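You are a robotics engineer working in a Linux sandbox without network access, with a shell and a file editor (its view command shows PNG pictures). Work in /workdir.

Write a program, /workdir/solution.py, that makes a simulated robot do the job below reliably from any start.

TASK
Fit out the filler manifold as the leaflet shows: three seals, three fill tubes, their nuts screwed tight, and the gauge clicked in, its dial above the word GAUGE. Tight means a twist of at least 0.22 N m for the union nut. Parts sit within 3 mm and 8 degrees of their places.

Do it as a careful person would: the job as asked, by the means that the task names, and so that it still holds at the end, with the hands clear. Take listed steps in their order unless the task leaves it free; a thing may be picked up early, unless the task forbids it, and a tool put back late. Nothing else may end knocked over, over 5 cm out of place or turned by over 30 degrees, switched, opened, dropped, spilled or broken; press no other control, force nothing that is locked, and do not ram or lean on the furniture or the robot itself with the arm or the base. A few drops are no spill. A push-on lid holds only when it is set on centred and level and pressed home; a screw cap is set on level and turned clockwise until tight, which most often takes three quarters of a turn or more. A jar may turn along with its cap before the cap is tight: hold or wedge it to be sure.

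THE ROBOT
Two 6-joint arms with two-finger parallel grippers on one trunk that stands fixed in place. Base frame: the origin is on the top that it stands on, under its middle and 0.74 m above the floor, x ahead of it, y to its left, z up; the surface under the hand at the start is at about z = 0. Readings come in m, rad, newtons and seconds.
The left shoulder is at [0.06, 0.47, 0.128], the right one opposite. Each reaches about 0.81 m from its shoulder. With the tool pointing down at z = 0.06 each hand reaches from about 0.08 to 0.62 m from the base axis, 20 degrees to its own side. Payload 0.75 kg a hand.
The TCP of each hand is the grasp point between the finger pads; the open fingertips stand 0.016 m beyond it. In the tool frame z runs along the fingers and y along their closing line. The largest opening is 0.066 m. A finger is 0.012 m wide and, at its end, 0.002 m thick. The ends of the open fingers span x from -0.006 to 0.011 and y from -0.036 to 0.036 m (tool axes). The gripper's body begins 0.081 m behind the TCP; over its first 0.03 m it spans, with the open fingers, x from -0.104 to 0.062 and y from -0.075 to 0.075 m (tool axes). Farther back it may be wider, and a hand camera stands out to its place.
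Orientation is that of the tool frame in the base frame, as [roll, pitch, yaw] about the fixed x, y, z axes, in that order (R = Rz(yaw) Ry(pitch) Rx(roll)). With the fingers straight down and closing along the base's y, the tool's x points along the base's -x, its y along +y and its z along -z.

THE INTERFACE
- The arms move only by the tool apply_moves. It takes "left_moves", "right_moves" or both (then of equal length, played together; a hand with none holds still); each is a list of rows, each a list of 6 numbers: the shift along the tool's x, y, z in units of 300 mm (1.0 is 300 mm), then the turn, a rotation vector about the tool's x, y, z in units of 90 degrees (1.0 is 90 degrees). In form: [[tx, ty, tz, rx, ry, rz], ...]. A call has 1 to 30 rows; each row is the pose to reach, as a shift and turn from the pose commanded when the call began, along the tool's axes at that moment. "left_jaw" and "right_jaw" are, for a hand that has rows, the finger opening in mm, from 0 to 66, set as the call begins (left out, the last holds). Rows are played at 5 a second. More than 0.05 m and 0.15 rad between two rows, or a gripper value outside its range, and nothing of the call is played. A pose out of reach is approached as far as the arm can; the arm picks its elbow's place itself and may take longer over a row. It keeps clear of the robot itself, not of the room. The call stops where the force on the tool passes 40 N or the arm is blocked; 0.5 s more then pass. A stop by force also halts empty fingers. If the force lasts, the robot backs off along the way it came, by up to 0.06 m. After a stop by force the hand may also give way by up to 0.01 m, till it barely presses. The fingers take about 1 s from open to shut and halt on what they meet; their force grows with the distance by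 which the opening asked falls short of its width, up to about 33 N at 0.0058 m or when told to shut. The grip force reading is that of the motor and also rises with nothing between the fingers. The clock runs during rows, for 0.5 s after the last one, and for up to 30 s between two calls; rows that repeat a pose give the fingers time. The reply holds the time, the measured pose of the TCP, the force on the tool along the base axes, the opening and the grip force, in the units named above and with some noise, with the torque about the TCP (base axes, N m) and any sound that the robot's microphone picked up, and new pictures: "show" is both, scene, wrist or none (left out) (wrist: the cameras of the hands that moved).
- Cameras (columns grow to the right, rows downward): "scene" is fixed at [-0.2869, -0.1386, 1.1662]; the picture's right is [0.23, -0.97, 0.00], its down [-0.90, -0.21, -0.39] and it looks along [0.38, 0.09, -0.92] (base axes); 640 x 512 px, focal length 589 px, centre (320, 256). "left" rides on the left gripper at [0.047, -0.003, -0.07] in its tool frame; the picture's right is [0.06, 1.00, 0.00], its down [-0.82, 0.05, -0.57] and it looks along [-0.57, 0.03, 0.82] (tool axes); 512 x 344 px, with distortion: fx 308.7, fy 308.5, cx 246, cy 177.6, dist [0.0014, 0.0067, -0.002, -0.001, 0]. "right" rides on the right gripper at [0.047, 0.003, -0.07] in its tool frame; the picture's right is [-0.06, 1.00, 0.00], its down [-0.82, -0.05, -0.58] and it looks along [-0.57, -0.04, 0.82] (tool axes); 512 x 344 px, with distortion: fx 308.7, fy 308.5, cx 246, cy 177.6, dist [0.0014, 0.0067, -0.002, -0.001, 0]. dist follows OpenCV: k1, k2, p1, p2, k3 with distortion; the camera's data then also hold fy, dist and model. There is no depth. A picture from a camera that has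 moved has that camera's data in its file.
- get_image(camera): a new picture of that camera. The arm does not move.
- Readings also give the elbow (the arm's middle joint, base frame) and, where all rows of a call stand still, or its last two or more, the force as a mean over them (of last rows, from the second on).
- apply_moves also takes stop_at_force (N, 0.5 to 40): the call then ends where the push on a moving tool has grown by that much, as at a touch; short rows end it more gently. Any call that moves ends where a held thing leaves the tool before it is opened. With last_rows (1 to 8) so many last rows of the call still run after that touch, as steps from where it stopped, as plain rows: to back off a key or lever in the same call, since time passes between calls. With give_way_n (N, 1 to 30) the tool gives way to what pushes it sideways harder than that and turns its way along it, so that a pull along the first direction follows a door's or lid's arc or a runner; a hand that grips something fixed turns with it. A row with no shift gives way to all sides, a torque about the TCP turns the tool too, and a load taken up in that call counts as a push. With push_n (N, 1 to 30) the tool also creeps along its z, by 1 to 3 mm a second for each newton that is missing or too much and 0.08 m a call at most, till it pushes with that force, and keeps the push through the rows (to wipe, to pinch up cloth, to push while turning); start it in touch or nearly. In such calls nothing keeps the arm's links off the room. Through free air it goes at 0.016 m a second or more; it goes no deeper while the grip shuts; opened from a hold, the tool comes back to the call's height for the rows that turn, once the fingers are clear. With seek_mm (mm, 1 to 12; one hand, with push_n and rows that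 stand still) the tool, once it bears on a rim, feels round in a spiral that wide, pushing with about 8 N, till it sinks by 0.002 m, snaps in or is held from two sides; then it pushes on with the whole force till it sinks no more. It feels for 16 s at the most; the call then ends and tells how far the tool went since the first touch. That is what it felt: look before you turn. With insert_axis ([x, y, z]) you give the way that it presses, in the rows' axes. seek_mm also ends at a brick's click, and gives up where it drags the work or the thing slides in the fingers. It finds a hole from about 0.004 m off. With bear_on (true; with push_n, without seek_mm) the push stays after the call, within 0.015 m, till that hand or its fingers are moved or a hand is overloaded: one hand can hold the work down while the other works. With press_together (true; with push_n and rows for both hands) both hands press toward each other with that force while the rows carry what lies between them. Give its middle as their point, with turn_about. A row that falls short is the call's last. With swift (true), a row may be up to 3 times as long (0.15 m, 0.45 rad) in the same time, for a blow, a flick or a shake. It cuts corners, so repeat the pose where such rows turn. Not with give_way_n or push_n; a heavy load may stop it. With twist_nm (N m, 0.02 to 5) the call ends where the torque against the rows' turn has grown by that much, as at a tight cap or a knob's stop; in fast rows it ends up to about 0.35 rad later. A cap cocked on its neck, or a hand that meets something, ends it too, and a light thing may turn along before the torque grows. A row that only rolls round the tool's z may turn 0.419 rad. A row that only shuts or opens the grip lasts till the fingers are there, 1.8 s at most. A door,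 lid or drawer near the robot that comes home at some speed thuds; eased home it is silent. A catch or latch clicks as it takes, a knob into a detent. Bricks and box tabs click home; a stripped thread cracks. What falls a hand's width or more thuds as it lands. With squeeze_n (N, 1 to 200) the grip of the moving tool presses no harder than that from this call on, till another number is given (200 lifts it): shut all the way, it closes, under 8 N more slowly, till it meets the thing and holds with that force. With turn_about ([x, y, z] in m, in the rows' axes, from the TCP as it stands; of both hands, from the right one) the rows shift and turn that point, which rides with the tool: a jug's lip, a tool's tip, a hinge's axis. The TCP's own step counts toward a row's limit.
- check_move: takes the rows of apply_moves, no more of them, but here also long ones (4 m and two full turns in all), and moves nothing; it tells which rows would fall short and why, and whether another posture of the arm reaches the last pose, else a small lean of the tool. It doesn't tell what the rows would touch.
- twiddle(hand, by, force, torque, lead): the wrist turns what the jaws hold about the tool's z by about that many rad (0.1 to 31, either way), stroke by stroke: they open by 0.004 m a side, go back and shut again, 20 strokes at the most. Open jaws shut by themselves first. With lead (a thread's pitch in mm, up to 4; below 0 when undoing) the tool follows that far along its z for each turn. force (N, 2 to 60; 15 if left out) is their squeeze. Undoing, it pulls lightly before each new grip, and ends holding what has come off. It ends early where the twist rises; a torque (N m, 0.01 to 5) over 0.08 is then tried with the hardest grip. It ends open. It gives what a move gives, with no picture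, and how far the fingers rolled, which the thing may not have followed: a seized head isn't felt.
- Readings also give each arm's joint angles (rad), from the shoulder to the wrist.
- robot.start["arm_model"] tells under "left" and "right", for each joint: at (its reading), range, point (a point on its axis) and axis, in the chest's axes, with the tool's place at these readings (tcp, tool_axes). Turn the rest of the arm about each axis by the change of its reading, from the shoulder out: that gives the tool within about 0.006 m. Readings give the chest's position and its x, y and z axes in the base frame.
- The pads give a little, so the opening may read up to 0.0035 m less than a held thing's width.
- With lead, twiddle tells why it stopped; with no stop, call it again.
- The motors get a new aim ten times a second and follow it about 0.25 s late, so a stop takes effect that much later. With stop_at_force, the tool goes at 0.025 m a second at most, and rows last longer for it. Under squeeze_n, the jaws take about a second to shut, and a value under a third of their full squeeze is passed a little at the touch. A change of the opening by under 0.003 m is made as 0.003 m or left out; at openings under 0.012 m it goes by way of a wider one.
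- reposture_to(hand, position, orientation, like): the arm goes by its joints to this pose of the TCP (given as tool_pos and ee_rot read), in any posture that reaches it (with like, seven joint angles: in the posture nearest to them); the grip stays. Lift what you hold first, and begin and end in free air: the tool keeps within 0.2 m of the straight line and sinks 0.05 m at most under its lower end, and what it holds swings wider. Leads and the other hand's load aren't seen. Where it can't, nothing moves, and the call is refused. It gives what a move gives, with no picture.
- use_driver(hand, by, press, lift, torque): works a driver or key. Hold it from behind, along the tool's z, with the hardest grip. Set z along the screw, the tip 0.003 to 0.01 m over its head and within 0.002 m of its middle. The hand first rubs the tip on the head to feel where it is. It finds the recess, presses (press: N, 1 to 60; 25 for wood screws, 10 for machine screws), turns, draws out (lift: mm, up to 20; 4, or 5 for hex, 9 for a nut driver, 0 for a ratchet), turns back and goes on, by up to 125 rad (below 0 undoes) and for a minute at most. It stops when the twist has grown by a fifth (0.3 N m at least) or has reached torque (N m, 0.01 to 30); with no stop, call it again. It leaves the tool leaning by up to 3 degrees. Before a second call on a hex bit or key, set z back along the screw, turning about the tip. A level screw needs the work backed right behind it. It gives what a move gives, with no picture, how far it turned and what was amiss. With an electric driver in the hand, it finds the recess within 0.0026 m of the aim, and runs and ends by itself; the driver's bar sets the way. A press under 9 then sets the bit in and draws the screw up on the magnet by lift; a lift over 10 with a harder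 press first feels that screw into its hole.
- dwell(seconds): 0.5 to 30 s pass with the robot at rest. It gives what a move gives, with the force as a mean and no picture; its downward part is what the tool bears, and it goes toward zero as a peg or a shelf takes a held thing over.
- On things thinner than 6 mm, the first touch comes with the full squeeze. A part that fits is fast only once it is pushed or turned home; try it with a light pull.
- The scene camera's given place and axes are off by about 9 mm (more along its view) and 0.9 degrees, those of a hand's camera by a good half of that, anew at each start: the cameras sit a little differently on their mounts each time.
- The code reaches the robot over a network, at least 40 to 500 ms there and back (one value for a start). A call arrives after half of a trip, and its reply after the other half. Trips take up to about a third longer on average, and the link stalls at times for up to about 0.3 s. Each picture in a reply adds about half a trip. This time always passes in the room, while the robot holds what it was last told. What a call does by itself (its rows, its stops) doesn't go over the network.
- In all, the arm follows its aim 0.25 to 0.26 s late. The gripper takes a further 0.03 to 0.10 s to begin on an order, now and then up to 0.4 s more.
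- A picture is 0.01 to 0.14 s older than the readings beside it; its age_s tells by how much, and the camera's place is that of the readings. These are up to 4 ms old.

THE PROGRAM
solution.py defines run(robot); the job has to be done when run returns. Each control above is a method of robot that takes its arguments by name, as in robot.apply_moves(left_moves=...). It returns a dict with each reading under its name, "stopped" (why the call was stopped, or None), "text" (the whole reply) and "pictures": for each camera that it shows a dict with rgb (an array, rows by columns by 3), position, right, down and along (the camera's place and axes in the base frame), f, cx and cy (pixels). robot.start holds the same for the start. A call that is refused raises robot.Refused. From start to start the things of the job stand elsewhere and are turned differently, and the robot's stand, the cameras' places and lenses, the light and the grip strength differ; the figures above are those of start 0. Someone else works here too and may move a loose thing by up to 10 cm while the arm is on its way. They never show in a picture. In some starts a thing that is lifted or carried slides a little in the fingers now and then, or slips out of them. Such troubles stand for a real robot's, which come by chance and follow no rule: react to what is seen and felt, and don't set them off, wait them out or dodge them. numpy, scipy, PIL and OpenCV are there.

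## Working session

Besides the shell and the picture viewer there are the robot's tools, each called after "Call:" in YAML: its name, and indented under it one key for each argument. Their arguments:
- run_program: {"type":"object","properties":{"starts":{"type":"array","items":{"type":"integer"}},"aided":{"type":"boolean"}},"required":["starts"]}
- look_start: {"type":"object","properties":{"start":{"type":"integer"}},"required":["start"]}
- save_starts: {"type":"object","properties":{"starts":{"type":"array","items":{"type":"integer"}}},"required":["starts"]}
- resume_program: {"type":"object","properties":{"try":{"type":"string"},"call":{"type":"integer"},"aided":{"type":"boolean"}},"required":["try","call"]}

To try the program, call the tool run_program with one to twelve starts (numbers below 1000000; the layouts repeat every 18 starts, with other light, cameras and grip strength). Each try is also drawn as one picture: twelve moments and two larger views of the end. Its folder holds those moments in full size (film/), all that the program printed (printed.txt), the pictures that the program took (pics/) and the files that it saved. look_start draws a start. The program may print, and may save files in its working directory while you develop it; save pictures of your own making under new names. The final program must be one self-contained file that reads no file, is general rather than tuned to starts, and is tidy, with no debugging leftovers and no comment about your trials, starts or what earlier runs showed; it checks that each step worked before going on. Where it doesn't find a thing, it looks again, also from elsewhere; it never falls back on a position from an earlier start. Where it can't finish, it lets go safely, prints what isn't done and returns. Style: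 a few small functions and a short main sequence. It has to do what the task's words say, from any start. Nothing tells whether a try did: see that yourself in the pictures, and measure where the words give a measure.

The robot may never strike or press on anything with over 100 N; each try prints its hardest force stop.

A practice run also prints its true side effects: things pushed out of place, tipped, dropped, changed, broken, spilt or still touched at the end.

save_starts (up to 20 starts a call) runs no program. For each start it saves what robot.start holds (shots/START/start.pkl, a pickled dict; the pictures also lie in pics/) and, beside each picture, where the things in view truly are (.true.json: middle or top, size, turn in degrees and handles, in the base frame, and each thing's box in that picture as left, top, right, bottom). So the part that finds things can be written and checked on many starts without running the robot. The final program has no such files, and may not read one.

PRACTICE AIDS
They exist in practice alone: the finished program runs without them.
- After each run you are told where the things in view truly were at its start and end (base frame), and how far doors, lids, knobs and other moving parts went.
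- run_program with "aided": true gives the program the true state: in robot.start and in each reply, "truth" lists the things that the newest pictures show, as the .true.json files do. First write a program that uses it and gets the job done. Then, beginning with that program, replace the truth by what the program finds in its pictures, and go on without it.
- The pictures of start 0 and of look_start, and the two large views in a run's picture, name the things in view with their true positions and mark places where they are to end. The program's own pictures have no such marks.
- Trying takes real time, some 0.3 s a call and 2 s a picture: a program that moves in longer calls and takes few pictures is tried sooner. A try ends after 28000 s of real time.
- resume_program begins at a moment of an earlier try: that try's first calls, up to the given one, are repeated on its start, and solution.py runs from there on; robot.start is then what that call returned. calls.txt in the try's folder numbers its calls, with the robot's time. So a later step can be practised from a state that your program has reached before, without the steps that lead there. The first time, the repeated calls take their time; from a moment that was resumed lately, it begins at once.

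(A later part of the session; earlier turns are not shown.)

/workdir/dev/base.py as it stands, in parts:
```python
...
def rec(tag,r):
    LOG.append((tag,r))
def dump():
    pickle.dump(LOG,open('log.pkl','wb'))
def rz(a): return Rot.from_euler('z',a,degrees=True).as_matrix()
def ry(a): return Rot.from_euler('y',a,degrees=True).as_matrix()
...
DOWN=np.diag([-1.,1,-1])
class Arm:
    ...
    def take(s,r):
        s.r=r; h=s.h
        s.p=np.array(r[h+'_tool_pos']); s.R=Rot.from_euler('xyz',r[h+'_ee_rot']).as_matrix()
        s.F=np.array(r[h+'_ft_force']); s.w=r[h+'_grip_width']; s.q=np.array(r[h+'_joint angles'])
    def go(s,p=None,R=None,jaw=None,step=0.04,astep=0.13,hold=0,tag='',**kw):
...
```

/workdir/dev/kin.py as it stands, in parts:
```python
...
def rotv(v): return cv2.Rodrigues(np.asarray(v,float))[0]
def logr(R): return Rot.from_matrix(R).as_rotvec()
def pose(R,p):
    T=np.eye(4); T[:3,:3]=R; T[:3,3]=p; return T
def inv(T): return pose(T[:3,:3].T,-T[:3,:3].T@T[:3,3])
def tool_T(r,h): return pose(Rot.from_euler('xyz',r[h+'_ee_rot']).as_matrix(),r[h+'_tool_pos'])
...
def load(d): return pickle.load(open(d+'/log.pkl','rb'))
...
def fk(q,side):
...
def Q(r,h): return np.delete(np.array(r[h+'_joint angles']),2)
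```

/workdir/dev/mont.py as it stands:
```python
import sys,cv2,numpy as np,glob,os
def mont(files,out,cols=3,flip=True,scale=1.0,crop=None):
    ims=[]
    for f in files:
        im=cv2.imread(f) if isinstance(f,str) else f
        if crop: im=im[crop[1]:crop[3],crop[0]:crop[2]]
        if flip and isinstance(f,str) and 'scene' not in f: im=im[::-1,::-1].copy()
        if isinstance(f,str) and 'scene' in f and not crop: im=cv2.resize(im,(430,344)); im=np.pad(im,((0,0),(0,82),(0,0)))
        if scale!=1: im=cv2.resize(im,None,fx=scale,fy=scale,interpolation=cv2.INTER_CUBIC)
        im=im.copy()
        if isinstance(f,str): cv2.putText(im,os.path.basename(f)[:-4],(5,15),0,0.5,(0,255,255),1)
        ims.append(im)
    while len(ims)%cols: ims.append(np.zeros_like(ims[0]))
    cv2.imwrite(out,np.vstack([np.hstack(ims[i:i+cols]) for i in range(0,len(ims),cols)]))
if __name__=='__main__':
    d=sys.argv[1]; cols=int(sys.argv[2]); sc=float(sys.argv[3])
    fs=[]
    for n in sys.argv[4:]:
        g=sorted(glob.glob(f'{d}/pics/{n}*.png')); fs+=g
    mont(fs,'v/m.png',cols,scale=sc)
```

```bash
cd /workdir; cat > dev/err.py <<'EOF'
import sys; sys.path.insert(0,'dev')
from vis import *
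np.set_printoptions(precision=2,suppress=True,linewidth=170)
G,V=pickle.load(open('dev/V2.pkl','rb'))
def jac(q,s):
    T,p,a=fk(q,s); return np.vstack([a.T,np.cross(a,T[:3,3]-p).T])
def ik(T,q,s):
    q=q.copy()
    for i in range(6):
        F=fk(q,s)[0]; q+=np.linalg.solve(jac(q,s),np.r_[logr(T[:3,:3]@F[:3,:3].T),T[:3,3]-F[:3,3]])
    return q
M=pose(np.eye(3),[.21,-.01,0])
if __name__=='__main__':
  for run in ['runs/004_start0','runs/004_start6','runs/004_start7']:
    for h,s in (('left',1),('right',-1)):
        A=[]
        for v in V:
            if v['run']==run and v['h']==h and v['score']>0.7:
                Tt=M@inv(v['T'])@inv(v['X']); Tr=tool_T(v['r'],h); q=ik(Tr,Q(v['r'],h),s); qt=ik(Tt,q,s)
                A.append(np.r_[np.degrees(qt-q),(Tt[:3,3]-Tr[:3,3])*1e3,np.degrees(logr(Tt[:3,:3]@Tr[:3,:3].T))])
                if run[-1]=='6' and h=='right': print(v['tag'],q,A[-1])
        A=np.array(A); print(run,h,len(A),'\n mean',A.mean(0),'\n std ',A.std(0))
EOF
python3 dev/err.py
```

```text
runs/004_start0 left 20 
 mean [ 0.41 -0.15  0.4   0.55 -1.25  2.4  -3.52 -4.05 -0.4  -1.02  0.59  2.03] 
 std  [0.17 0.1  0.32 0.18 0.5  0.17 0.39 0.66 1.22 0.23 0.31 0.11]
runs/004_start0 right 24 
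 mean [ 1.61 -0.59  0.95 -0.66 -3.55  0.76 -5.99 11.56 -1.05  2.73 -1.62  0.77] 
 std  [0.25 0.73 1.36 0.3  0.84 0.43 1.55 1.11 1.57 0.34 0.5  0.79]
runs/004_start6 left 18 
 mean [-1.58 -0.72  0.69  4.12  0.52  6.4  -3.84  3.41  2.83 -0.69  5.08  7.67] 
 std  [0.11 0.16 0.32 0.1  0.24 0.15 0.94 1.01 1.16 0.54 0.86 0.38]
R0 [ 0.96  0.08  1.6   0.27  1.47 -0.61] [ 0.58 -0.48  0.68 -0.11 -1.77 -4.49 -1.37  3.83 -0.48  2.11 -1.67  4.46]
R1 [1.07 0.26 1.21 0.3  1.77 1.47] [ 0.66 -0.57  0.84 -0.39 -2.12 -4.39 -1.88  4.66 -0.91  2.66 -1.4   4.2 ]
R2 [1.17 0.05 1.4  0.1  1.81 1.54] [ 0.74 -0.49  0.57 -0.24 -1.98 -4.3  -2.07  5.05 -0.51  2.2  -0.7   4.78]
R3 [ 1.31 -0.04  1.68 -0.21  1.53 -0.24] [ 0.71 -0.24  0.32 -0.19 -1.45 -4.4  -2.51  4.81 -0.12  0.39 -0.23  5.33]
R4 [ 1.21  0.2   1.32 -0.01  1.92  0.44] [ 0.6  -0.49  0.65 -0.06 -1.88 -4.39 -2.16  4.44 -1.54  1.97  0.5   4.84]
R6 [ 1.24  0.39  1.23 -0.14  1.94 -0.35] [ 0.55 -0.42  0.66 -0.02 -1.76 -4.48 -2.14  4.09 -2.11  1.43  1.36  4.87]
R7 [1.13 0.39 0.89 0.28 1.95 1.22] [ 0.63 -0.62  1.01 -0.36 -2.22 -4.38 -2.49  5.23 -0.74  2.69 -1.03  4.16]
R8 [ 1.32 -0.27  1.82 -0.24  1.6  -0.25] [ 0.83 -0.18  0.2  -0.11 -1.34 -4.28 -2.43  5.09 -0.06  0.22 -0.17  5.3 ]
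R9 [ 1.35  0.61  0.54 -0.08  2.19  0.45] [ 0.56 -0.71  1.36 -0.08 -2.24 -4.35 -2.88  5.07 -1.32  1.39  0.32  4.96]
R10 [ 1.35  0.34  1.04 -0.21  2.05  0.  ] [ 0.58 -0.21  0.28 -0.04 -1.53 -4.35 -2.41  5.   -1.11  0.82  0.92  5.  ]
R11 [ 1.33  0.51  0.75 -0.13  2.19  0.25] [ 0.57 -0.41  0.74 -0.09 -1.85 -4.29 -2.45  4.82 -1.68  1.28  0.81  4.84]
R12 [ 0.87  0.2   1.21  0.11  2.07 -0.16] [ 0.61 -0.69  0.97 -0.06 -1.98 -4.31 -1.57  4.22 -1.9   2.48 -0.33  4.46]
R13 [ 1.43  0.21  1.32 -0.2   1.81  1.14] [ 0.63 -0.31  0.42 -0.15 -1.72 -4.44 -2.82  4.89 -0.83  0.76  0.54  5.25]
R14 [ 1.44  0.19  1.35 -0.19  1.67  0.82] [ 0.63 -0.23  0.31 -0.16 -1.65 -4.34 -3.13  5.18 -0.18  0.72 -0.03  5.19]
R15 [ 1.45  0.54  0.87 -0.38  2.03 -0.45] [ 0.52 -0.19  0.25 -0.03 -1.43 -4.41 -2.53  4.83 -0.75 -0.08  1.17  4.99]
R16 [ 1.45  0.24  1.26 -0.33  1.69 -0.39] [ 0.57 -0.12  0.12 -0.09 -1.39 -4.48 -3.12  5.3   0.2  -0.11  0.07  5.25]
R18 [ 0.84 -0.09  1.89  0.19  1.33 -0.68] [ 0.7  -0.51  0.68 -0.2  -1.77 -4.41 -0.84  3.67 -0.6   1.52 -1.86  4.76]
R19 [ 1.18  0.04  1.65  0.01  1.28 -0.66] [ 0.6  -0.34  0.49 -0.14 -1.64 -4.47 -2.21  4.38  0.6   1.04 -1.48  4.99]
R20 [ 1.34  0.02  1.7  -0.28  1.3  -0.42] [ 0.57 -0.22  0.32 -0.02 -1.56 -4.59 -3.12  5.14  0.32  0.05 -0.57  5.38]
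R21 [ 1.34 -0.16  1.88 -0.18  1.27  1.13] [ 0.8  -0.25  0.3  -0.32 -1.56 -4.19 -2.99  5.09  0.82  0.54 -1.12  5.19]
R22 [1.08 0.08 1.46 0.17 1.61 0.04] [ 0.67 -0.45  0.71 -0.19 -1.99 -4.33 -1.87  4.83 -0.78  2.04 -1.3   4.62]
R23 [ 1.21  0.17  1.47  0.    1.45 -0.27] [ 0.55 -0.39  0.58 -0.07 -1.76 -4.44 -2.35  4.55  0.04  1.36 -0.84  5.  ]
R24 [ 1.47  0.61  0.83 -0.2   1.87  1.16] [ 0.52 -0.33  0.55 -0.2  -1.87 -4.42 -2.9   5.25 -0.55  0.82  0.35  5.14]
R25 [1.26 0.61 0.79 0.06 2.03 1.05] [ 0.57 -0.49  0.75 -0.19 -1.94 -4.38 -2.76  5.01 -1.1   2.12  0.4   4.64]
runs/004_start6 right 24 
 mean [ 0.62 -0.39  0.57 -0.15 -1.77 -4.39 -2.38  4.77 -0.64  1.27 -0.26  4.9 ] 
 std  [0.08 0.16 0.29 0.1  0.25 0.08 0.57 0.44 0.75 0.85 0.92 0.34]
runs/004_start7 left 20 
 mean [ 1.31 -0.18  0.75 -0.8  -2.14  1.73 -4.95 -6.28 -2.1  -1.16 -0.95  0.56] 
 std  [0.18 0.17 0.26 0.17 0.22 0.24 0.6  0.35 0.98 0.09 0.12 0.16]
runs/004_start7 right 25 
 mean [-0.14 -0.39  0.55  0.9  -0.82 -3.13 -1.65  1.13 -0.24  0.88  0.87  2.95] 
 std  [0.05 0.11 0.19 0.07 0.18 0.11 0.43 0.39 0.81 0.75 0.62 0.2 ]
```

```bash
cd /workdir; cat > dev/err2.py <<'EOF'
import sys; sys.path.insert(0,'dev')
from err import *
def grav(q,s):
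    T,p,a=fk(q,s); tau=np.zeros(6)
    bodies=[(1,0.8,(p[1]+p[2])/2*0.5+p[2]*0.5),(2,0.6,(p[2]+p[4])/2),(4,0.3,p[4]*.7+T[:3,3]*.3),(5,0.7,app(T,np.array([-0.015,0,-0.1])))]
    for j,m,c in bodies:
        for k in range(j+1): tau[k]+=a[k]@np.cross(c-p[k],[0,0,-9.81*m])
    return tau
def fit(D,s,use):
    sig=dict(off=[.06]*6,base=[.01]*3,btilt=[.01]*2,tool=[.003]*3,trot=[.005]*3,comp=[.02]*5,link=[.003]*2,back=[.01]*5,scale=[.02]*6)
    S=np.concatenate([sig[k] for k in use]); idx=np.cumsum([0]+[len(sig[k]) for k in use])
    def res(x):
        g={k:np.zeros(len(v)) for k,v in sig.items()}; g.update({k:(x*S)[idx[i]:idx[i+1]] for i,k in enumerate(use)}); out=[]
        for q,Tt,tau,prev in D:
            qq=q+g['off']+np.r_[0,g['comp']]*tau+np.r_[0,g['back']]*np.tanh(tau/0.05)+g['scale']*q
            T,p,a=fk(qq,s); T=T.copy(); T[:3,3]+=g['link'][0]*(p[2]-p[1])/.306+g['link'][1]*(p[4]-p[2])/.3
            o=np.array([0.06,0.47*s,0]); Rb=rotv(np.r_[g['btilt'],0])
            T=pose(Rb,o-Rb@o+g['base'])@T@pose(rotv(g['trot']),g['tool'])
            out.append(np.r_[np.degrees(logr(Tt[:3,:3]@T[:3,:3].T)),(Tt[:3,3]-T[:3,3])*1e3])
        return np.array(out)
    o=least_squares(lambda x:np.r_[(res(x)/[.1,.1,.1,.25,.25,.25]).ravel(),x],np.zeros(len(S)),loss='soft_l1',f_scale=2)
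    return res(o.x),{k:(o.x*S)[idx[i]:idx[i+1]]*1e3 for i,k in enumerate(use)}
for run in ['runs/004_start0','runs/004_start6','runs/004_start7']:
    for h,s in (('left',1),('right',-1)):
        D=[]
        for v in V:
            if v['run']==run and v['h']==h and v['score']>0.75:
                Tt=M@inv(v['T'])@inv(v['X']); q=ik(tool_T(v['r'],h),Q(v['r'],h),s); D.append((q,Tt,grav(q,s),0))
        print(run,h)
        for use in (['off'],['off','base'],['off','comp'],['off','base','tool','trot','comp'],['off','base','btilt','tool','trot','comp','back','link','scale']):
            r,g=fit(D,s,use); print('  ',len(use),1.48*np.median(abs(r),0), g if len(use)==5 else '')
EOF
python3 dev/err2.py | sed 's/array//g; s/  */ /g'
```

```text
runs/004_start0 left
 1 [0.11 0.12 0.06 0.62 0.32 0.56] 
 2 [0.13 0.13 0.08 0.26 0.19 0.16] 
 2 [0.16 0.09 0.08 0.56 0.32 0.25] 
 5 [0.04 0.07 0.05 0.17 0.2 0.18] {'off': ([ -6.34, 2.51, -14.54, 11.19, -19.79, 28.79]), 'base': ([-5.77, 0.46, 1.49]), 'tool': ([-0.04, 0.18, 1.33]), 'trot': ([ 0.14, 3.25, -0.19]), 'comp': ([ 0.24, 3.16, -0.34, 0.37, -5.34])}
 9 [0.04 0.04 0.05 0.11 0.12 0.2 ] 
runs/004_start0 right
 1 [0.29 0.32 0.16 0.98 0.95 0.46] 
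 2 [0.12 0.13 0.1 0.19 0.22 0.17] 
 2 [0.35 0.27 0.13 1.36 1.01 0.26] 
 5 [0.04 0.07 0.06 0.2 0.14 0.21] {'off': ([ 3.82, 1.48, 3.7 , -14.47, -57.04, -9.89]), 'base': ([-10.67, 1.32, 0.95]), 'tool': ([-0.07, 0.09, 1.03]), 'trot': ([-2.73, 0.77, -0.07]), 'comp': ([-0.17, -1.02, 2.57, 2.97, -2.88])}
 9 [0.05 0.08 0.05 0.17 0.13 0.15] 
runs/004_start6 left
 1 [0.08 0.11 0.08 0.92 0.28 0.59] 
 2 [0.13 0.06 0.09 0.23 0.15 0.21] 
 2 [0.08 0.17 0.09 0.86 0.4 0.24] 
 5 [0.03 0.06 0.05 0.17 0.16 0.25] {'off': ([-19.58, -0.07, -7.36, 67.85, 12.58, 120.43]), 'base': ([ 0.98, 4. , -0.31]), 'tool': ([ 0.05, 0.17, -0.11]), 'trot': ([ 2.46, 2.12, -0.59]), 'comp': ([-0.11, 0.65, -3.83, -3.86, -5.58])}
 9 [0.04 0.06 0.04 0.17 0.09 0.23] 
runs/004_start6 right
 1 [0.16 0.11 0.08 0.45 0.43 0.36] 
 2 [0.07 0.09 0.07 0.11 0.25 0.3 ] 
 2 [0.18 0.11 0.09 0.42 0.36 0.32] 
 5 [0.05 0.04 0.06 0.11 0.13 0.19] {'off': ([ 2.31, -2.09, 6.67, -5.44, -28.89, -84.66]), 'base': ([-3.99, 0.37, 1.35]), 'tool': ([-0.13, 0.1 , 1.07]), 'trot': ([-2.53, -1.27, -0.48]), 'comp': ([ 0. , -0.61, 2.82, 2.72, 2.54])}
 9 [0.04 0.04 0.04 0.11 0.18 0.17] 
runs/004_start7 left
 1 [0.11 0.14 0.14 1.25 0.54 0.77] 
 2 [0.04 0.09 0.08 0.49 0.29 0.39] 
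 2 [0.27 0.16 0.12 1.1 0.64 0.16] 
 5 [0.05 0.07 0.07 0.32 0.2 0.24] {'off': ([ -2.62, 8.05, -27.41, -8.46, -33.28, 4.32]), 'base': ([-10.53, 0.1 , 2.73]), 'tool': ([0. , 0.51, 1.87]), 'trot': ([-0.73, -1.07, -0.03]), 'comp': ([ 0.32, 6.53, -4.42, -0.24, -9.21])}
 9 [0.03 0.05 0.03 0.15 0.15 0.12] 
runs/004_start7 right
 1 [0.12 0.07 0.08 0.27 0.24 0.29] 
 2 [0.12 0.07 0.05 0.28 0.19 0.19] 
 2 [0.15 0.04 0.07 0.29 0.27 0.17] 
 5 [0.03 0.07 0.04 0.2 0.21 0.16] {'off': ([ -3.46, -2.27, 11.47, 13.81, -17.2 , -55.45]), 'base': ([-1.11, -0.81, 1.64]), 'tool': ([0.12, 0.01, 0.5 ]), 'trot': ([-2.23, 1.19, -0.35]), 'comp': ([-0.07, -1.02, 0.53, 1.52, -4.16])}
 9 [0.04 0.06 0.04 0.2 0.13 0.13] 
```

```bash
cd /workdir; cat > dev/e3.py <<'EOF'
def run(robot):
    import sys,io
    sys.stdout=open('out.txt','w')
    rec('start',robot.start)
    R=Arm(robot,'right'); L=Arm(robot,'left')
    R.go([0.22,-0.25,0.33],DOWN,hold=2)
    P=np.array([0.21,-0.06,0.21])
    R.go(P,DOWN,tag='a')
    for i in range(8): 
        r=robot.dwell(seconds=1.0); R.take(r); r['cmd']=(R.cp,R.cR); r['hand']='right'; rec('dw',r)
    for ax in range(3):
        for d in [1]*6+[-1]*12+[1]*6:
            R.go(R.cp+np.eye(3)[ax]*d*1e-3,tag='s%d'%ax)
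    for T in (P+[0.02,0.02,0],P+[0,-0.05,0.03],P):
        R.go(T,DOWN,tag='go')
        for i in range(7):
            R.go(R.cp+0.7*(T-R.p),Rot.from_rotvec(0.7*Rot.from_matrix(DOWN@R.R.T).as_rotvec()).as_matrix()@R.cR,tag='int')
            print('   left',np.round((R.p-T)*1e3,1))
    R.go(P+[0,0,0.05],DOWN,tag='up')
    for i in range(10): R.go(R.cp-[0,0,0.005],tag='down')
    dump()
EOF
cat dev/base.py dev/e3.py > solution.py
```

```text
(no output)
```

Call:
run_program:
  starts: [0]

```text
start 0: the program ran to its end; ended at 123 s after 117 calls; force stops 0; side effects: none; picture: runs/007_start0/film.png
truly, at the start (base frame, m): tube seal middle [0.374, -0.033, 0.005], turned 160.0 degrees; fill tube middle [0.135, 0.26, 0.089], turned -90.0 degrees; tube seal middle [0.085, -0.097, 0.005], turned 148.0 degrees; fill tube middle [0.2, 0.26, 0.089], turned -90.0 degrees; tube seal middle [0.102, -0.197, 0.005], turned 59.0 degrees; fill tube middle [0.265, 0.26, 0.089], turned -90.0 degrees; union nut middle [0.091, -0.31, 0.012], turned -39.0 degrees; union nut middle [0.201, -0.285, 0.012], turned -139.0 degrees; union nut middle [0.015, -0.246, 0.012], turned 47.0 degrees; pressure gauge middle [0.275, -0.48, 0.012], turned 135.0 degrees; leaflet middle [0.462, -0.394, 0.133], turned -89.0 degrees
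truly, at the end (base frame, m): tube seal middle [0.374, -0.033, 0.005], turned 160.0 degrees; fill tube middle [0.135, 0.26, 0.089], turned -90.0 degrees; tube seal middle [0.085, -0.097, 0.005], turned 148.0 degrees; fill tube middle [0.2, 0.26, 0.089], turned -90.0 degrees; tube seal middle [0.102, -0.197, 0.005], turned 59.0 degrees; fill tube middle [0.265, 0.26, 0.089], turned -90.0 degrees; union nut middle [0.091, -0.31, 0.012], turned -39.0 degrees; union nut middle [0.201, -0.285, 0.012], turned -139.0 degrees; union nut middle [0.015, -0.246, 0.012], turned 47.0 degrees; leaflet middle [0.462, -0.394, 0.133], turned -89.0 degrees
```

```bash
cd /workdir; cat > dev/fr.py <<'EOF'
import sys; sys.path.insert(0,'dev')
from err import *
import matplotlib; matplotlib.use('Agg'); import matplotlib.pyplot as plt
L=load(sys.argv[1]); A=[]
for t,r in L[2:]:
    h=r['hand']; s=-1; q=ik(tool_T(r,h),Q(r,h),s); qc=ik(pose(r['cmd'][1],r['cmd'][0]),q,s); A.append(np.r_[r['t'],q,qc,r[h+'_ft_force']])
A=np.array(A); f,ax=plt.subplots(6,1,figsize=(16,12))
for j in range(6): ax[j].plot(A[:,0],(A[:,1+j]-A[0,7+j])*1e3,'.-',A[:,0],(A[:,7+j]-A[0,7+j])*1e3,'r.-'); ax[j].set_ylim(-30,30); ax[j].grid()
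plt.tight_layout(); plt.savefig('v/m.png')
EOF
python3 dev/fr.py runs/005_start0; grep left runs/005_start0/out.txt | tr -d '\n'
```

```text
Traceback (most recent call last):
  File "/workdir/dev/fr.py", line 3, in <module>
    import matplotlib; matplotlib.use('Agg'); import matplotlib.pyplot as plt
    ^^^^^^^^^^^^^^^^^
ModuleNotFoundError: No module named 'matplotlib'
grep: runs/005_start0/out.txt: No such file or directory
```

```bash
cd /workdir; cat > dev/plot.py <<'EOF'
import cv2,numpy as np
def panel(series,w=1500,h=170,ylim=None,title=''):
    im=np.full((h,w,3),255,np.uint8); xs=np.concatenate([s[0] for s in series]); ys=np.concatenate([s[1] for s in series])
    x0,x1=xs.min(),xs.max(); y0,y1=ylim or (ys.min(),ys.max())
    f=lambda x,y:(int(40+(x-x0)/(x1-x0+1e-9)*(w-50)),int(h-8-(np.clip(y,y0,y1)-y0)/(y1-y0+1e-9)*(h-16)))
    for y in np.linspace(y0,y1,5): cv2.line(im,f(x0,y),f(x1,y),(220,220,220)); cv2.putText(im,'%.3g'%y,(0,f(x0,y)[1]+4),0,.35,(0,0,0))
    for (x,y),c in zip(series,[(255,0,0),(0,0,255),(0,160,0),(200,0,200)]):
        P=[f(a,b) for a,b in zip(x,y)]; cv2.polylines(im,[np.array(P)],False,c,1,cv2.LINE_AA)
        for p in P: cv2.circle(im,p,2,c,-1)
    cv2.putText(im,title,(50,14),0,.45,(0,0,0)); return im
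EOF
cat > dev/fr.py <<'EOF'
import sys; sys.path.insert(0,'dev')
from err import *; from plot import panel
L=load(sys.argv[1]); A=[]
for t,r in L[2:]:
    h=r['hand']; s=-1; q=ik(tool_T(r,h),Q(r,h),s); qc=ik(pose(r['cmd'][1],r['cmd'][0]),q,s); A.append(np.r_[r['t'],q,qc,r[h+'_ft_force']])
A=np.array(A)
cv2.imwrite('v/m.png',np.vstack([panel([(A[:,0],(A[:,1+j]-A[0,7+j])*1e3),(A[:,0],(A[:,7+j]-A[0,7+j])*1e3),(A[:,0],(A[:,1+j]-A[:,7+j])*1e3)],ylim=(-40,40),title='q%d'%j) for j in range(6)]))
EOF
python3 dev/fr.py runs/007_start0; grep left runs/007_start0/out.txt | tr -d '\n'
```

```text
   left [ 1.4 -0.5 -0.8]   left [ 1.5 -0.1 -0.6]   left [ 0.6  1.2 -0.8]   left [ 0.4  1.3 -0.8]   left [ 0.3  1.2 -0.9]   left [-1.1  0.1 -0.7]   left [-1.2 -0.1 -0.6]   left [ 1.3 -0.2 -2.5]   left [ 0.2 -0.8 -2. ]   left [-0.3  0.  -1.8]   left [ 0.3 -0.1 -1.5]   left [ 0.3 -0.1 -1.3]   left [ 0.1 -0.7 -0.1]   left [ 0.2 -0.4  1.8]   left [ 1.   0.2 -1.1]   left [ 1.   0.5 -1. ]   left [ 0.1  1.  -0.9]   left [-0.8  2.1 -0.8]   left [-0.3  1.9 -0.8]   left [ 0.   1.7 -1.9]   left [ 0.   1.5 -1.9]
```

View /workdir/v/m.png

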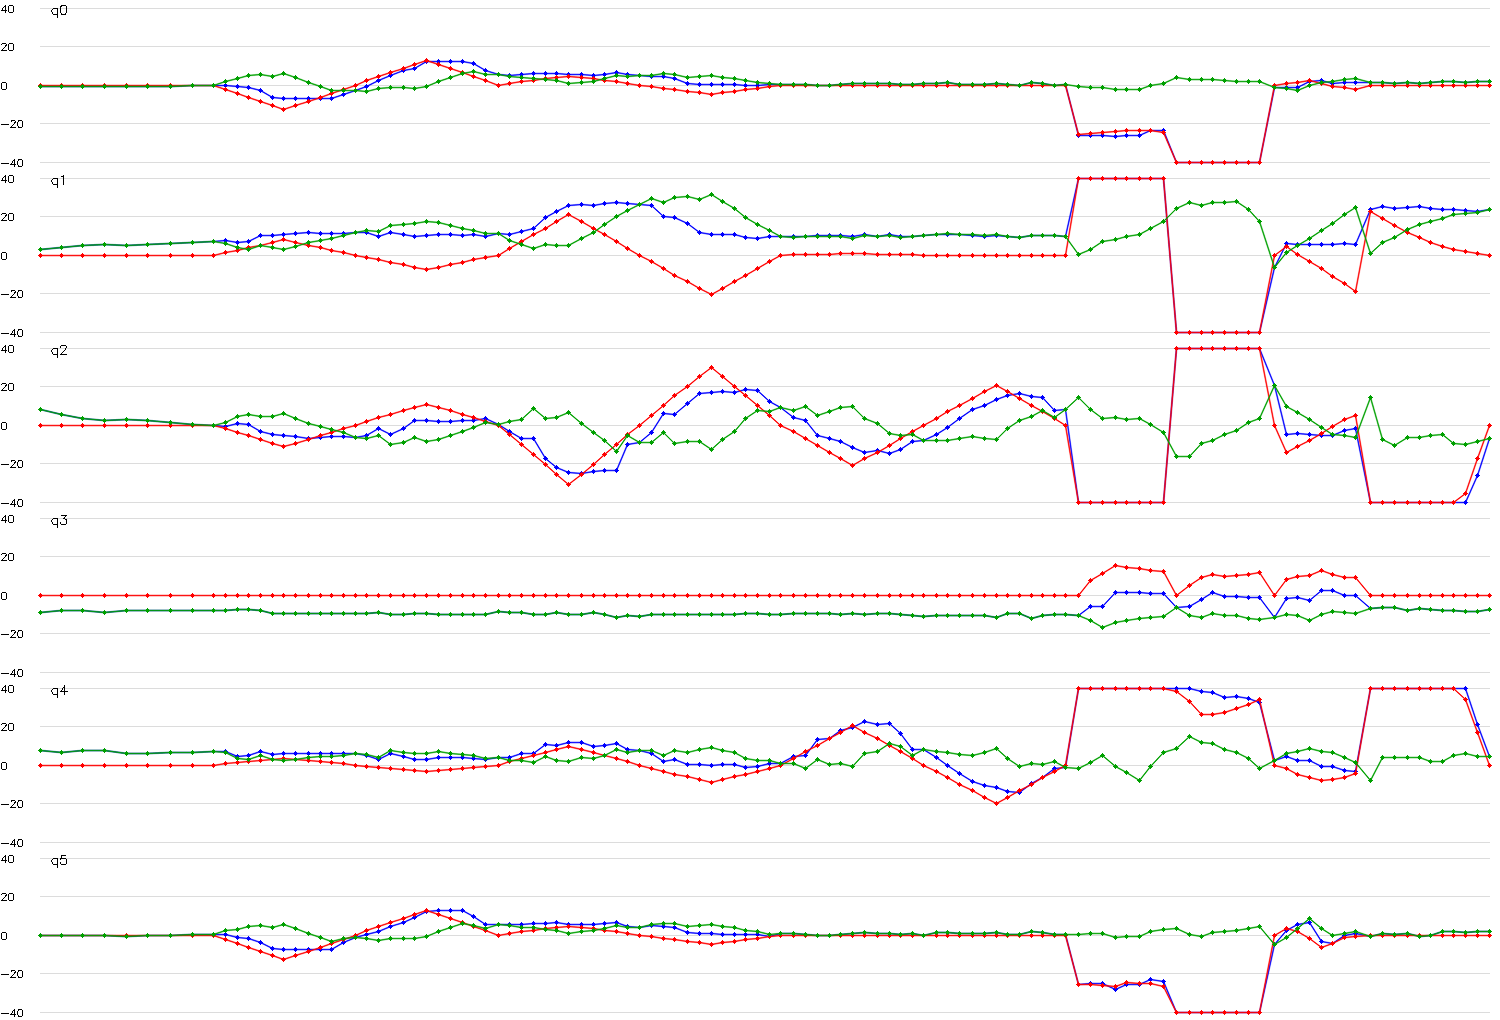

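```bash
cd /workdir; python3 -c "
import sys; sys.path.insert(0,'dev')
from mont import *
mont([cv2.imread(f'shots/{s}/pics/000_scene.png') for s in (27,45,44,18,23,41)],'v/m.png',3)
"
cat > dev/e4.py <<'EOF'
def run(robot):
    import sys,io
    sys.stdout=open('out.txt','w')
    rec('start',robot.start)
    R=Arm(robot,'right'); L=Arm(robot,'left')
    L.go([0.3,0.2,0.3],DOWN)
    R.go([0.3,-0.2,0.3],rz(90)@DOWN)
    R.go([0.3,-0.1,0.42],rz(90)@DOWN@ry(-60),hold=3)
    for yaw in (0,-45,-90,-135,-180):
        L.go([0.3,0.15,0.27],rz(yaw)@DOWN,hold=2,tag='L')
        rec('see',robot.get_image(camera='right'))
    L.go([0.3,0.25,0.3],rz(-90)@DOWN)
    R.go([0.3,-0.2,0.3],rz(90)@DOWN)
    L.go([0.2,0.25,0.3],rz(-135)@DOWN@ry(-20),show='wrist')
    L.go([0.1,0.2,0.25],rz(-120)@DOWN@ry(-20),show='wrist')
    L.go([0.2,0.25,0.3],rz(-90)@DOWN)
    R.go([0.1,-0.2,0.25],rz(120)@DOWN@ry(-20),show='wrist')
    R.go([0.0,-0.2,0.25],rz(90)@DOWN@ry(-20),show='wrist')
    for y in (-0.15,-0.12,-0.1,-0.08,-0.06):
        for z in (0.25,):
            d=R.cR.T@(np.array([0,y,z])-R.cp); rv=Rot.from_matrix(R.cR.T@rz(90)@DOWN).as_rotvec()
            print(y,robot.check_move(right_moves=[list(map(float,np.r_[d/.3,rv/np.pi*2]))]))
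    R.go([0.06,-0.2,0.25],rz(90)@DOWN)
    for yaw in (0,45,90,135,180):
        d=R.cR.T@(np.array([0.06,-0.035,0.2])-R.cp); rv=Rot.from_matrix(R.cR.T@rz(yaw)@DOWN).as_rotvec()
        print(yaw,robot.check_move(right_moves=[list(map(float,np.r_[d*k/4/.3,rv/np.pi*2])) for k in range(5)])['text'])
    dump()
EOF
cat dev/base.py dev/e4.py > solution.py
```

```text
(no output)
```

View /workdir/v/m.png

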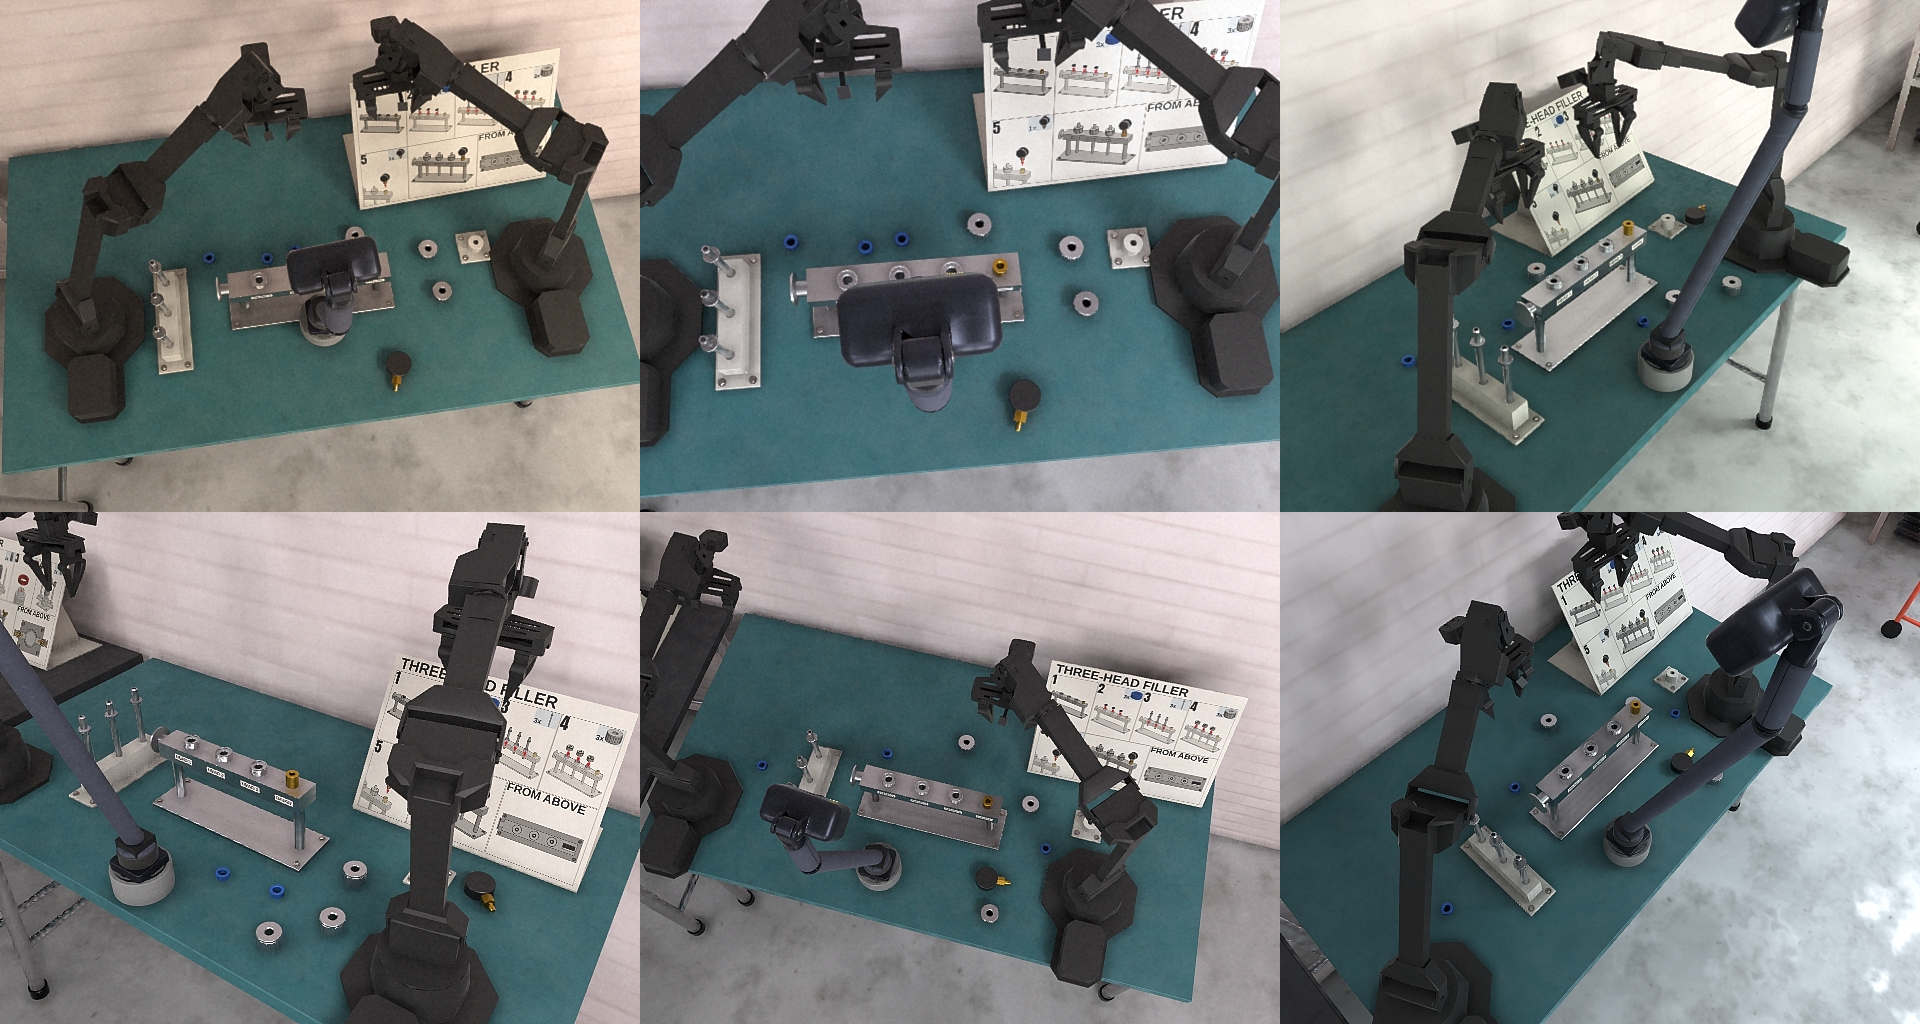

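Call:
run_program:
  starts: [9]

```text
start 9: the program ran to its end; ended at 42 s after 31 calls; force stops 0; side effects: none; picture: runs/008_start9/film.png
truly, at the start (base frame, m): tube seal middle [0.156, 0.101, 0.005], turned -96.0 degrees; fill tube middle [-0.015, 0.31, 0.089], turned -90.0 degrees; tube seal middle [0.174, 0.224, 0.005], turned -129.0 degrees; fill tube middle [0.05, 0.31, 0.089], turned -90.0 degrees; tube seal middle [0.165, 0.039, 0.005], turned -141.0 degrees; fill tube middle [0.115, 0.31, 0.089], turned -90.0 degrees; union nut middle [0.027, -0.25, 0.012], turned 36.0 degrees; union nut middle [0.175, -0.092, 0.012], turned 123.0 degrees; union nut middle [0.123, -0.239, 0.012], turned -104.0 degrees; pressure gauge middle [-0.124, -0.131, 0.012], turned 72.0 degrees; leaflet middle [0.346, -0.319, 0.133], turned -87.0 degrees
truly, at the end (base frame, m): tube seal middle [0.156, 0.101, 0.005], turned -96.0 degrees; fill tube middle [-0.015, 0.31, 0.089], turned -90.0 degrees; tube seal middle [0.174, 0.224, 0.005], turned -129.0 degrees; fill tube middle [0.05, 0.31, 0.089], turned -90.0 degrees; tube seal middle [0.165, 0.039, 0.005], turned -141.0 degrees; fill tube middle [0.115, 0.31, 0.089], turned -90.0 degrees; union nut middle [0.027, -0.25, 0.012], turned 36.0 degrees; union nut middle [0.175, -0.092, 0.012], turned 123.0 degrees; union nut middle [0.123, -0.239, 0.012], turned -104.0 degrees; pressure gauge middle [-0.124, -0.131, 0.012], turned 72.0 degrees; leaflet middle [0.346, -0.319, 0.133], turned -87.0 degrees
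```

```bash
cd /workdir; grep -v "^L t\|^ t" runs/008_start9/out.txt | cut -c1-700; ls runs/008_start9/pics/*.png | tr '\n' ' '; python3 -c "
import sys; sys.path.insert(0,'dev')
from mont import *
fs=sorted(glob.glob('runs/008_start9/pics/*.png'))[3:]
mont(fs,'v/m.png',3,scale=1.2)"
```

```text
-0.15 {'stopped': None, 'text': 'every row is in reach', 'every row is in reach': '', 'pictures': {}}
-0.12 {'stopped': None, 'text': 'every row is in reach', 'every row is in reach': '', 'pictures': {}}
-0.1 {'stopped': None, 'text': 'every row is in reach', 'every row is in reach': '', 'pictures': {}}
-0.08 {'stopped': None, 'text': 'every row is in reach', 'every row is in reach': '', 'pictures': {}}
-0.06 {'stopped': None, 'text': 'every row is in reach', 'every row is in reach': '', 'pictures': {}}
0 every row is in reach
45 every row is in reach
90 every row is in reach
135 every row is in reach
180 every row is in reach
runs/008_start9/pics/000_left.png runs/008_start9/pics/000_right.png runs/008_start9/pics/000_scene.png runs/008_start9/pics/006_right.png runs/008_start9/pics/008_right.png runs/008_start9/pics/011_right.png runs/008_start9/pics/013_right.png runs/008_start9/pics/016_right.png runs/008_start9/pics/020_left.png runs/008_start9/pics/021_left.png runs/008_start9/pics/024_right.png runs/008_start9/pics/025_right.png 
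```

View /workdir/v/m.png

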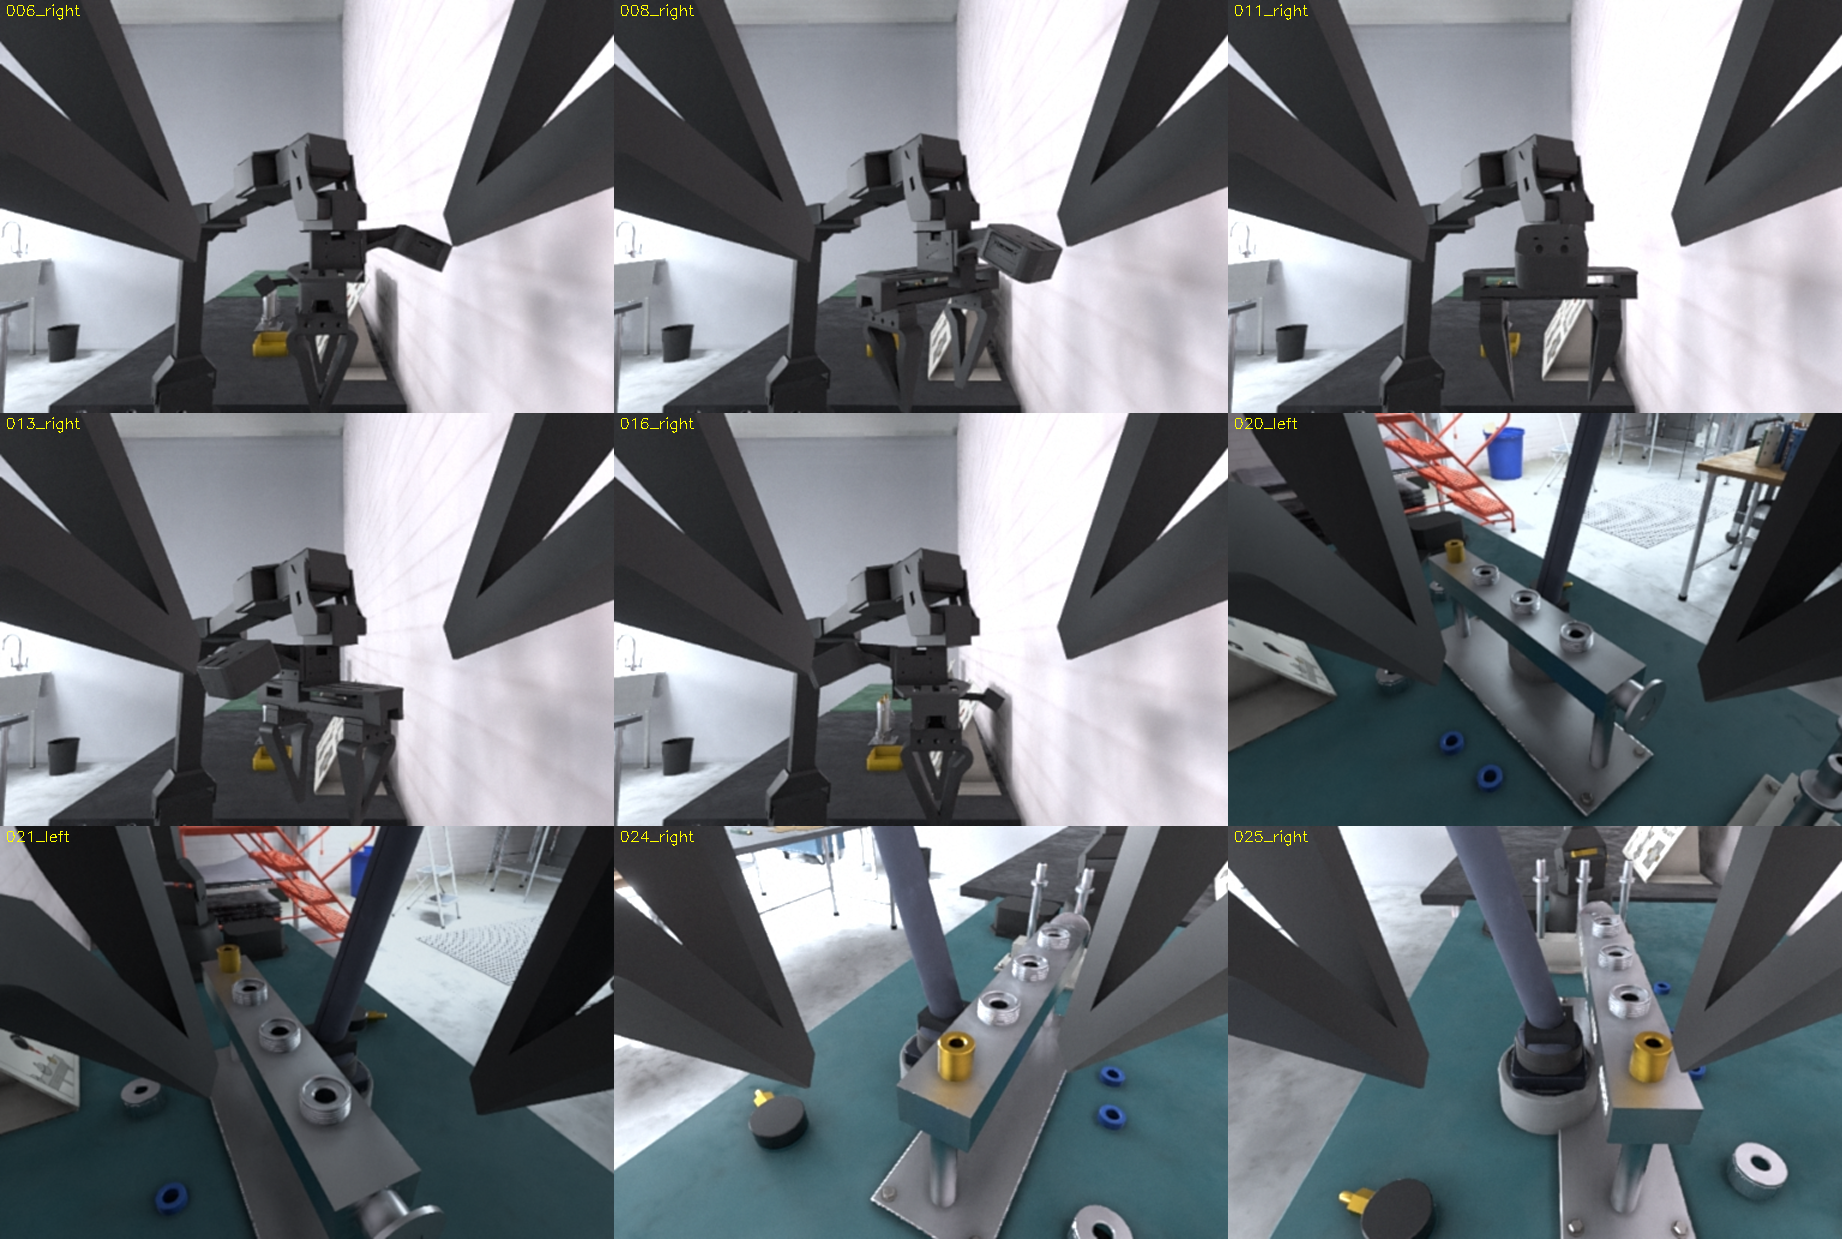

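```bash
cd /workdir; grep "^R[0-9]\|^ t" runs/004_start6/printed.txt | cut -c1-120 | sed -n 1,29p | awk 'NR<8 || NR>24'
```

```text
 t 2.2 cmd [ 0.22 -0.25  0.33] err mm [-2.1 -2.9 -1.7] rot err [-0.72  0.23 -0.09] F [-4.3 -7.2 -7.5] w 0.0659 None
R0 t 5.8 cmd [ 0.2338 -0.1257  0.1995] err mm [ 0.5 -3.6 -3.3] rot err [-1.09 -0.37 -0.26] F [-6.2 -9.3 -4. ] w 0.0659 N
R1 t 9.8 cmd [ 0.2068 -0.0783  0.2461] err mm [ 1.3 -1.9 -3.5] rot err [-0.73 -0.44  0.23] F [ -6.5 -12.9  -7.5] w 0.065
R2 t 11.3 cmd [ 0.1756 -0.1453  0.2693] err mm [ 2.8  3.5 -5.1] rot err [-1.22 -0.18 -0.07] F [ 5.1 12.3  6.4] w 0.0659 
R3 t 15.3 cmd [ 0.1866 -0.1516  0.2207] err mm [ 0.9  1.1 -5.2] rot err [-1.1 -0.2 -0.2] F [ 3.3 11.5  4.2] w 0.0659 Non
R4 t 17.8 cmd [ 0.1896 -0.1333  0.2371] err mm [-0.9 -1.7 -2.5] rot err [-0.82 -0.63  0.22] F [ -4.2 -12.4  -6.4] w 0.06
R5 t 20.2 cmd [0.2177 0.0187 0.2442] err mm [ 2.2  2.1 -4.7] rot err [-0.95 -0.65  0.11] F [1.6 4.5 3.3] w 0.0659 None
R23 t 64.1 cmd [ 0.1989 -0.0387  0.1965] err mm [  7.9 -40.5  -5.1] rot err [ 0.52 -2.09 14.57] F [-0.2 -0.1  4.1] w 0.0
R24 t 67.2 cmd [0.1627 0.0615 0.1982] err mm [-16.6 -53.6 -10.5] rot err [ 0.2  -1.86 14.96] F [ -0.9 -20.5  -7.4] w 0.0
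R25 t 68.8 cmd [0.1936 0.0119 0.2221] err mm [ -4.7 -40.9 -21.4] rot err [-1.22 -1.78 14.6 ] F [ 0.7 -0.7 -7.5] w 0.0659
 t 71.9 cmd [ 0.2  -0.35  0.3 ] err mm [ 86.9 -31.2  -9.3] rot err [ 0.63 -1.95 14.71] F [7.9 4.1 5.4] w 0.0659 None
 t 74.2 cmd [0.22 0.25 0.33] err mm [ 2.1  1.2 -2.2] rot err [ 0.72 -0.11  0.09] F [-3.6  6.3 -6.6] w 0.0659 None
```

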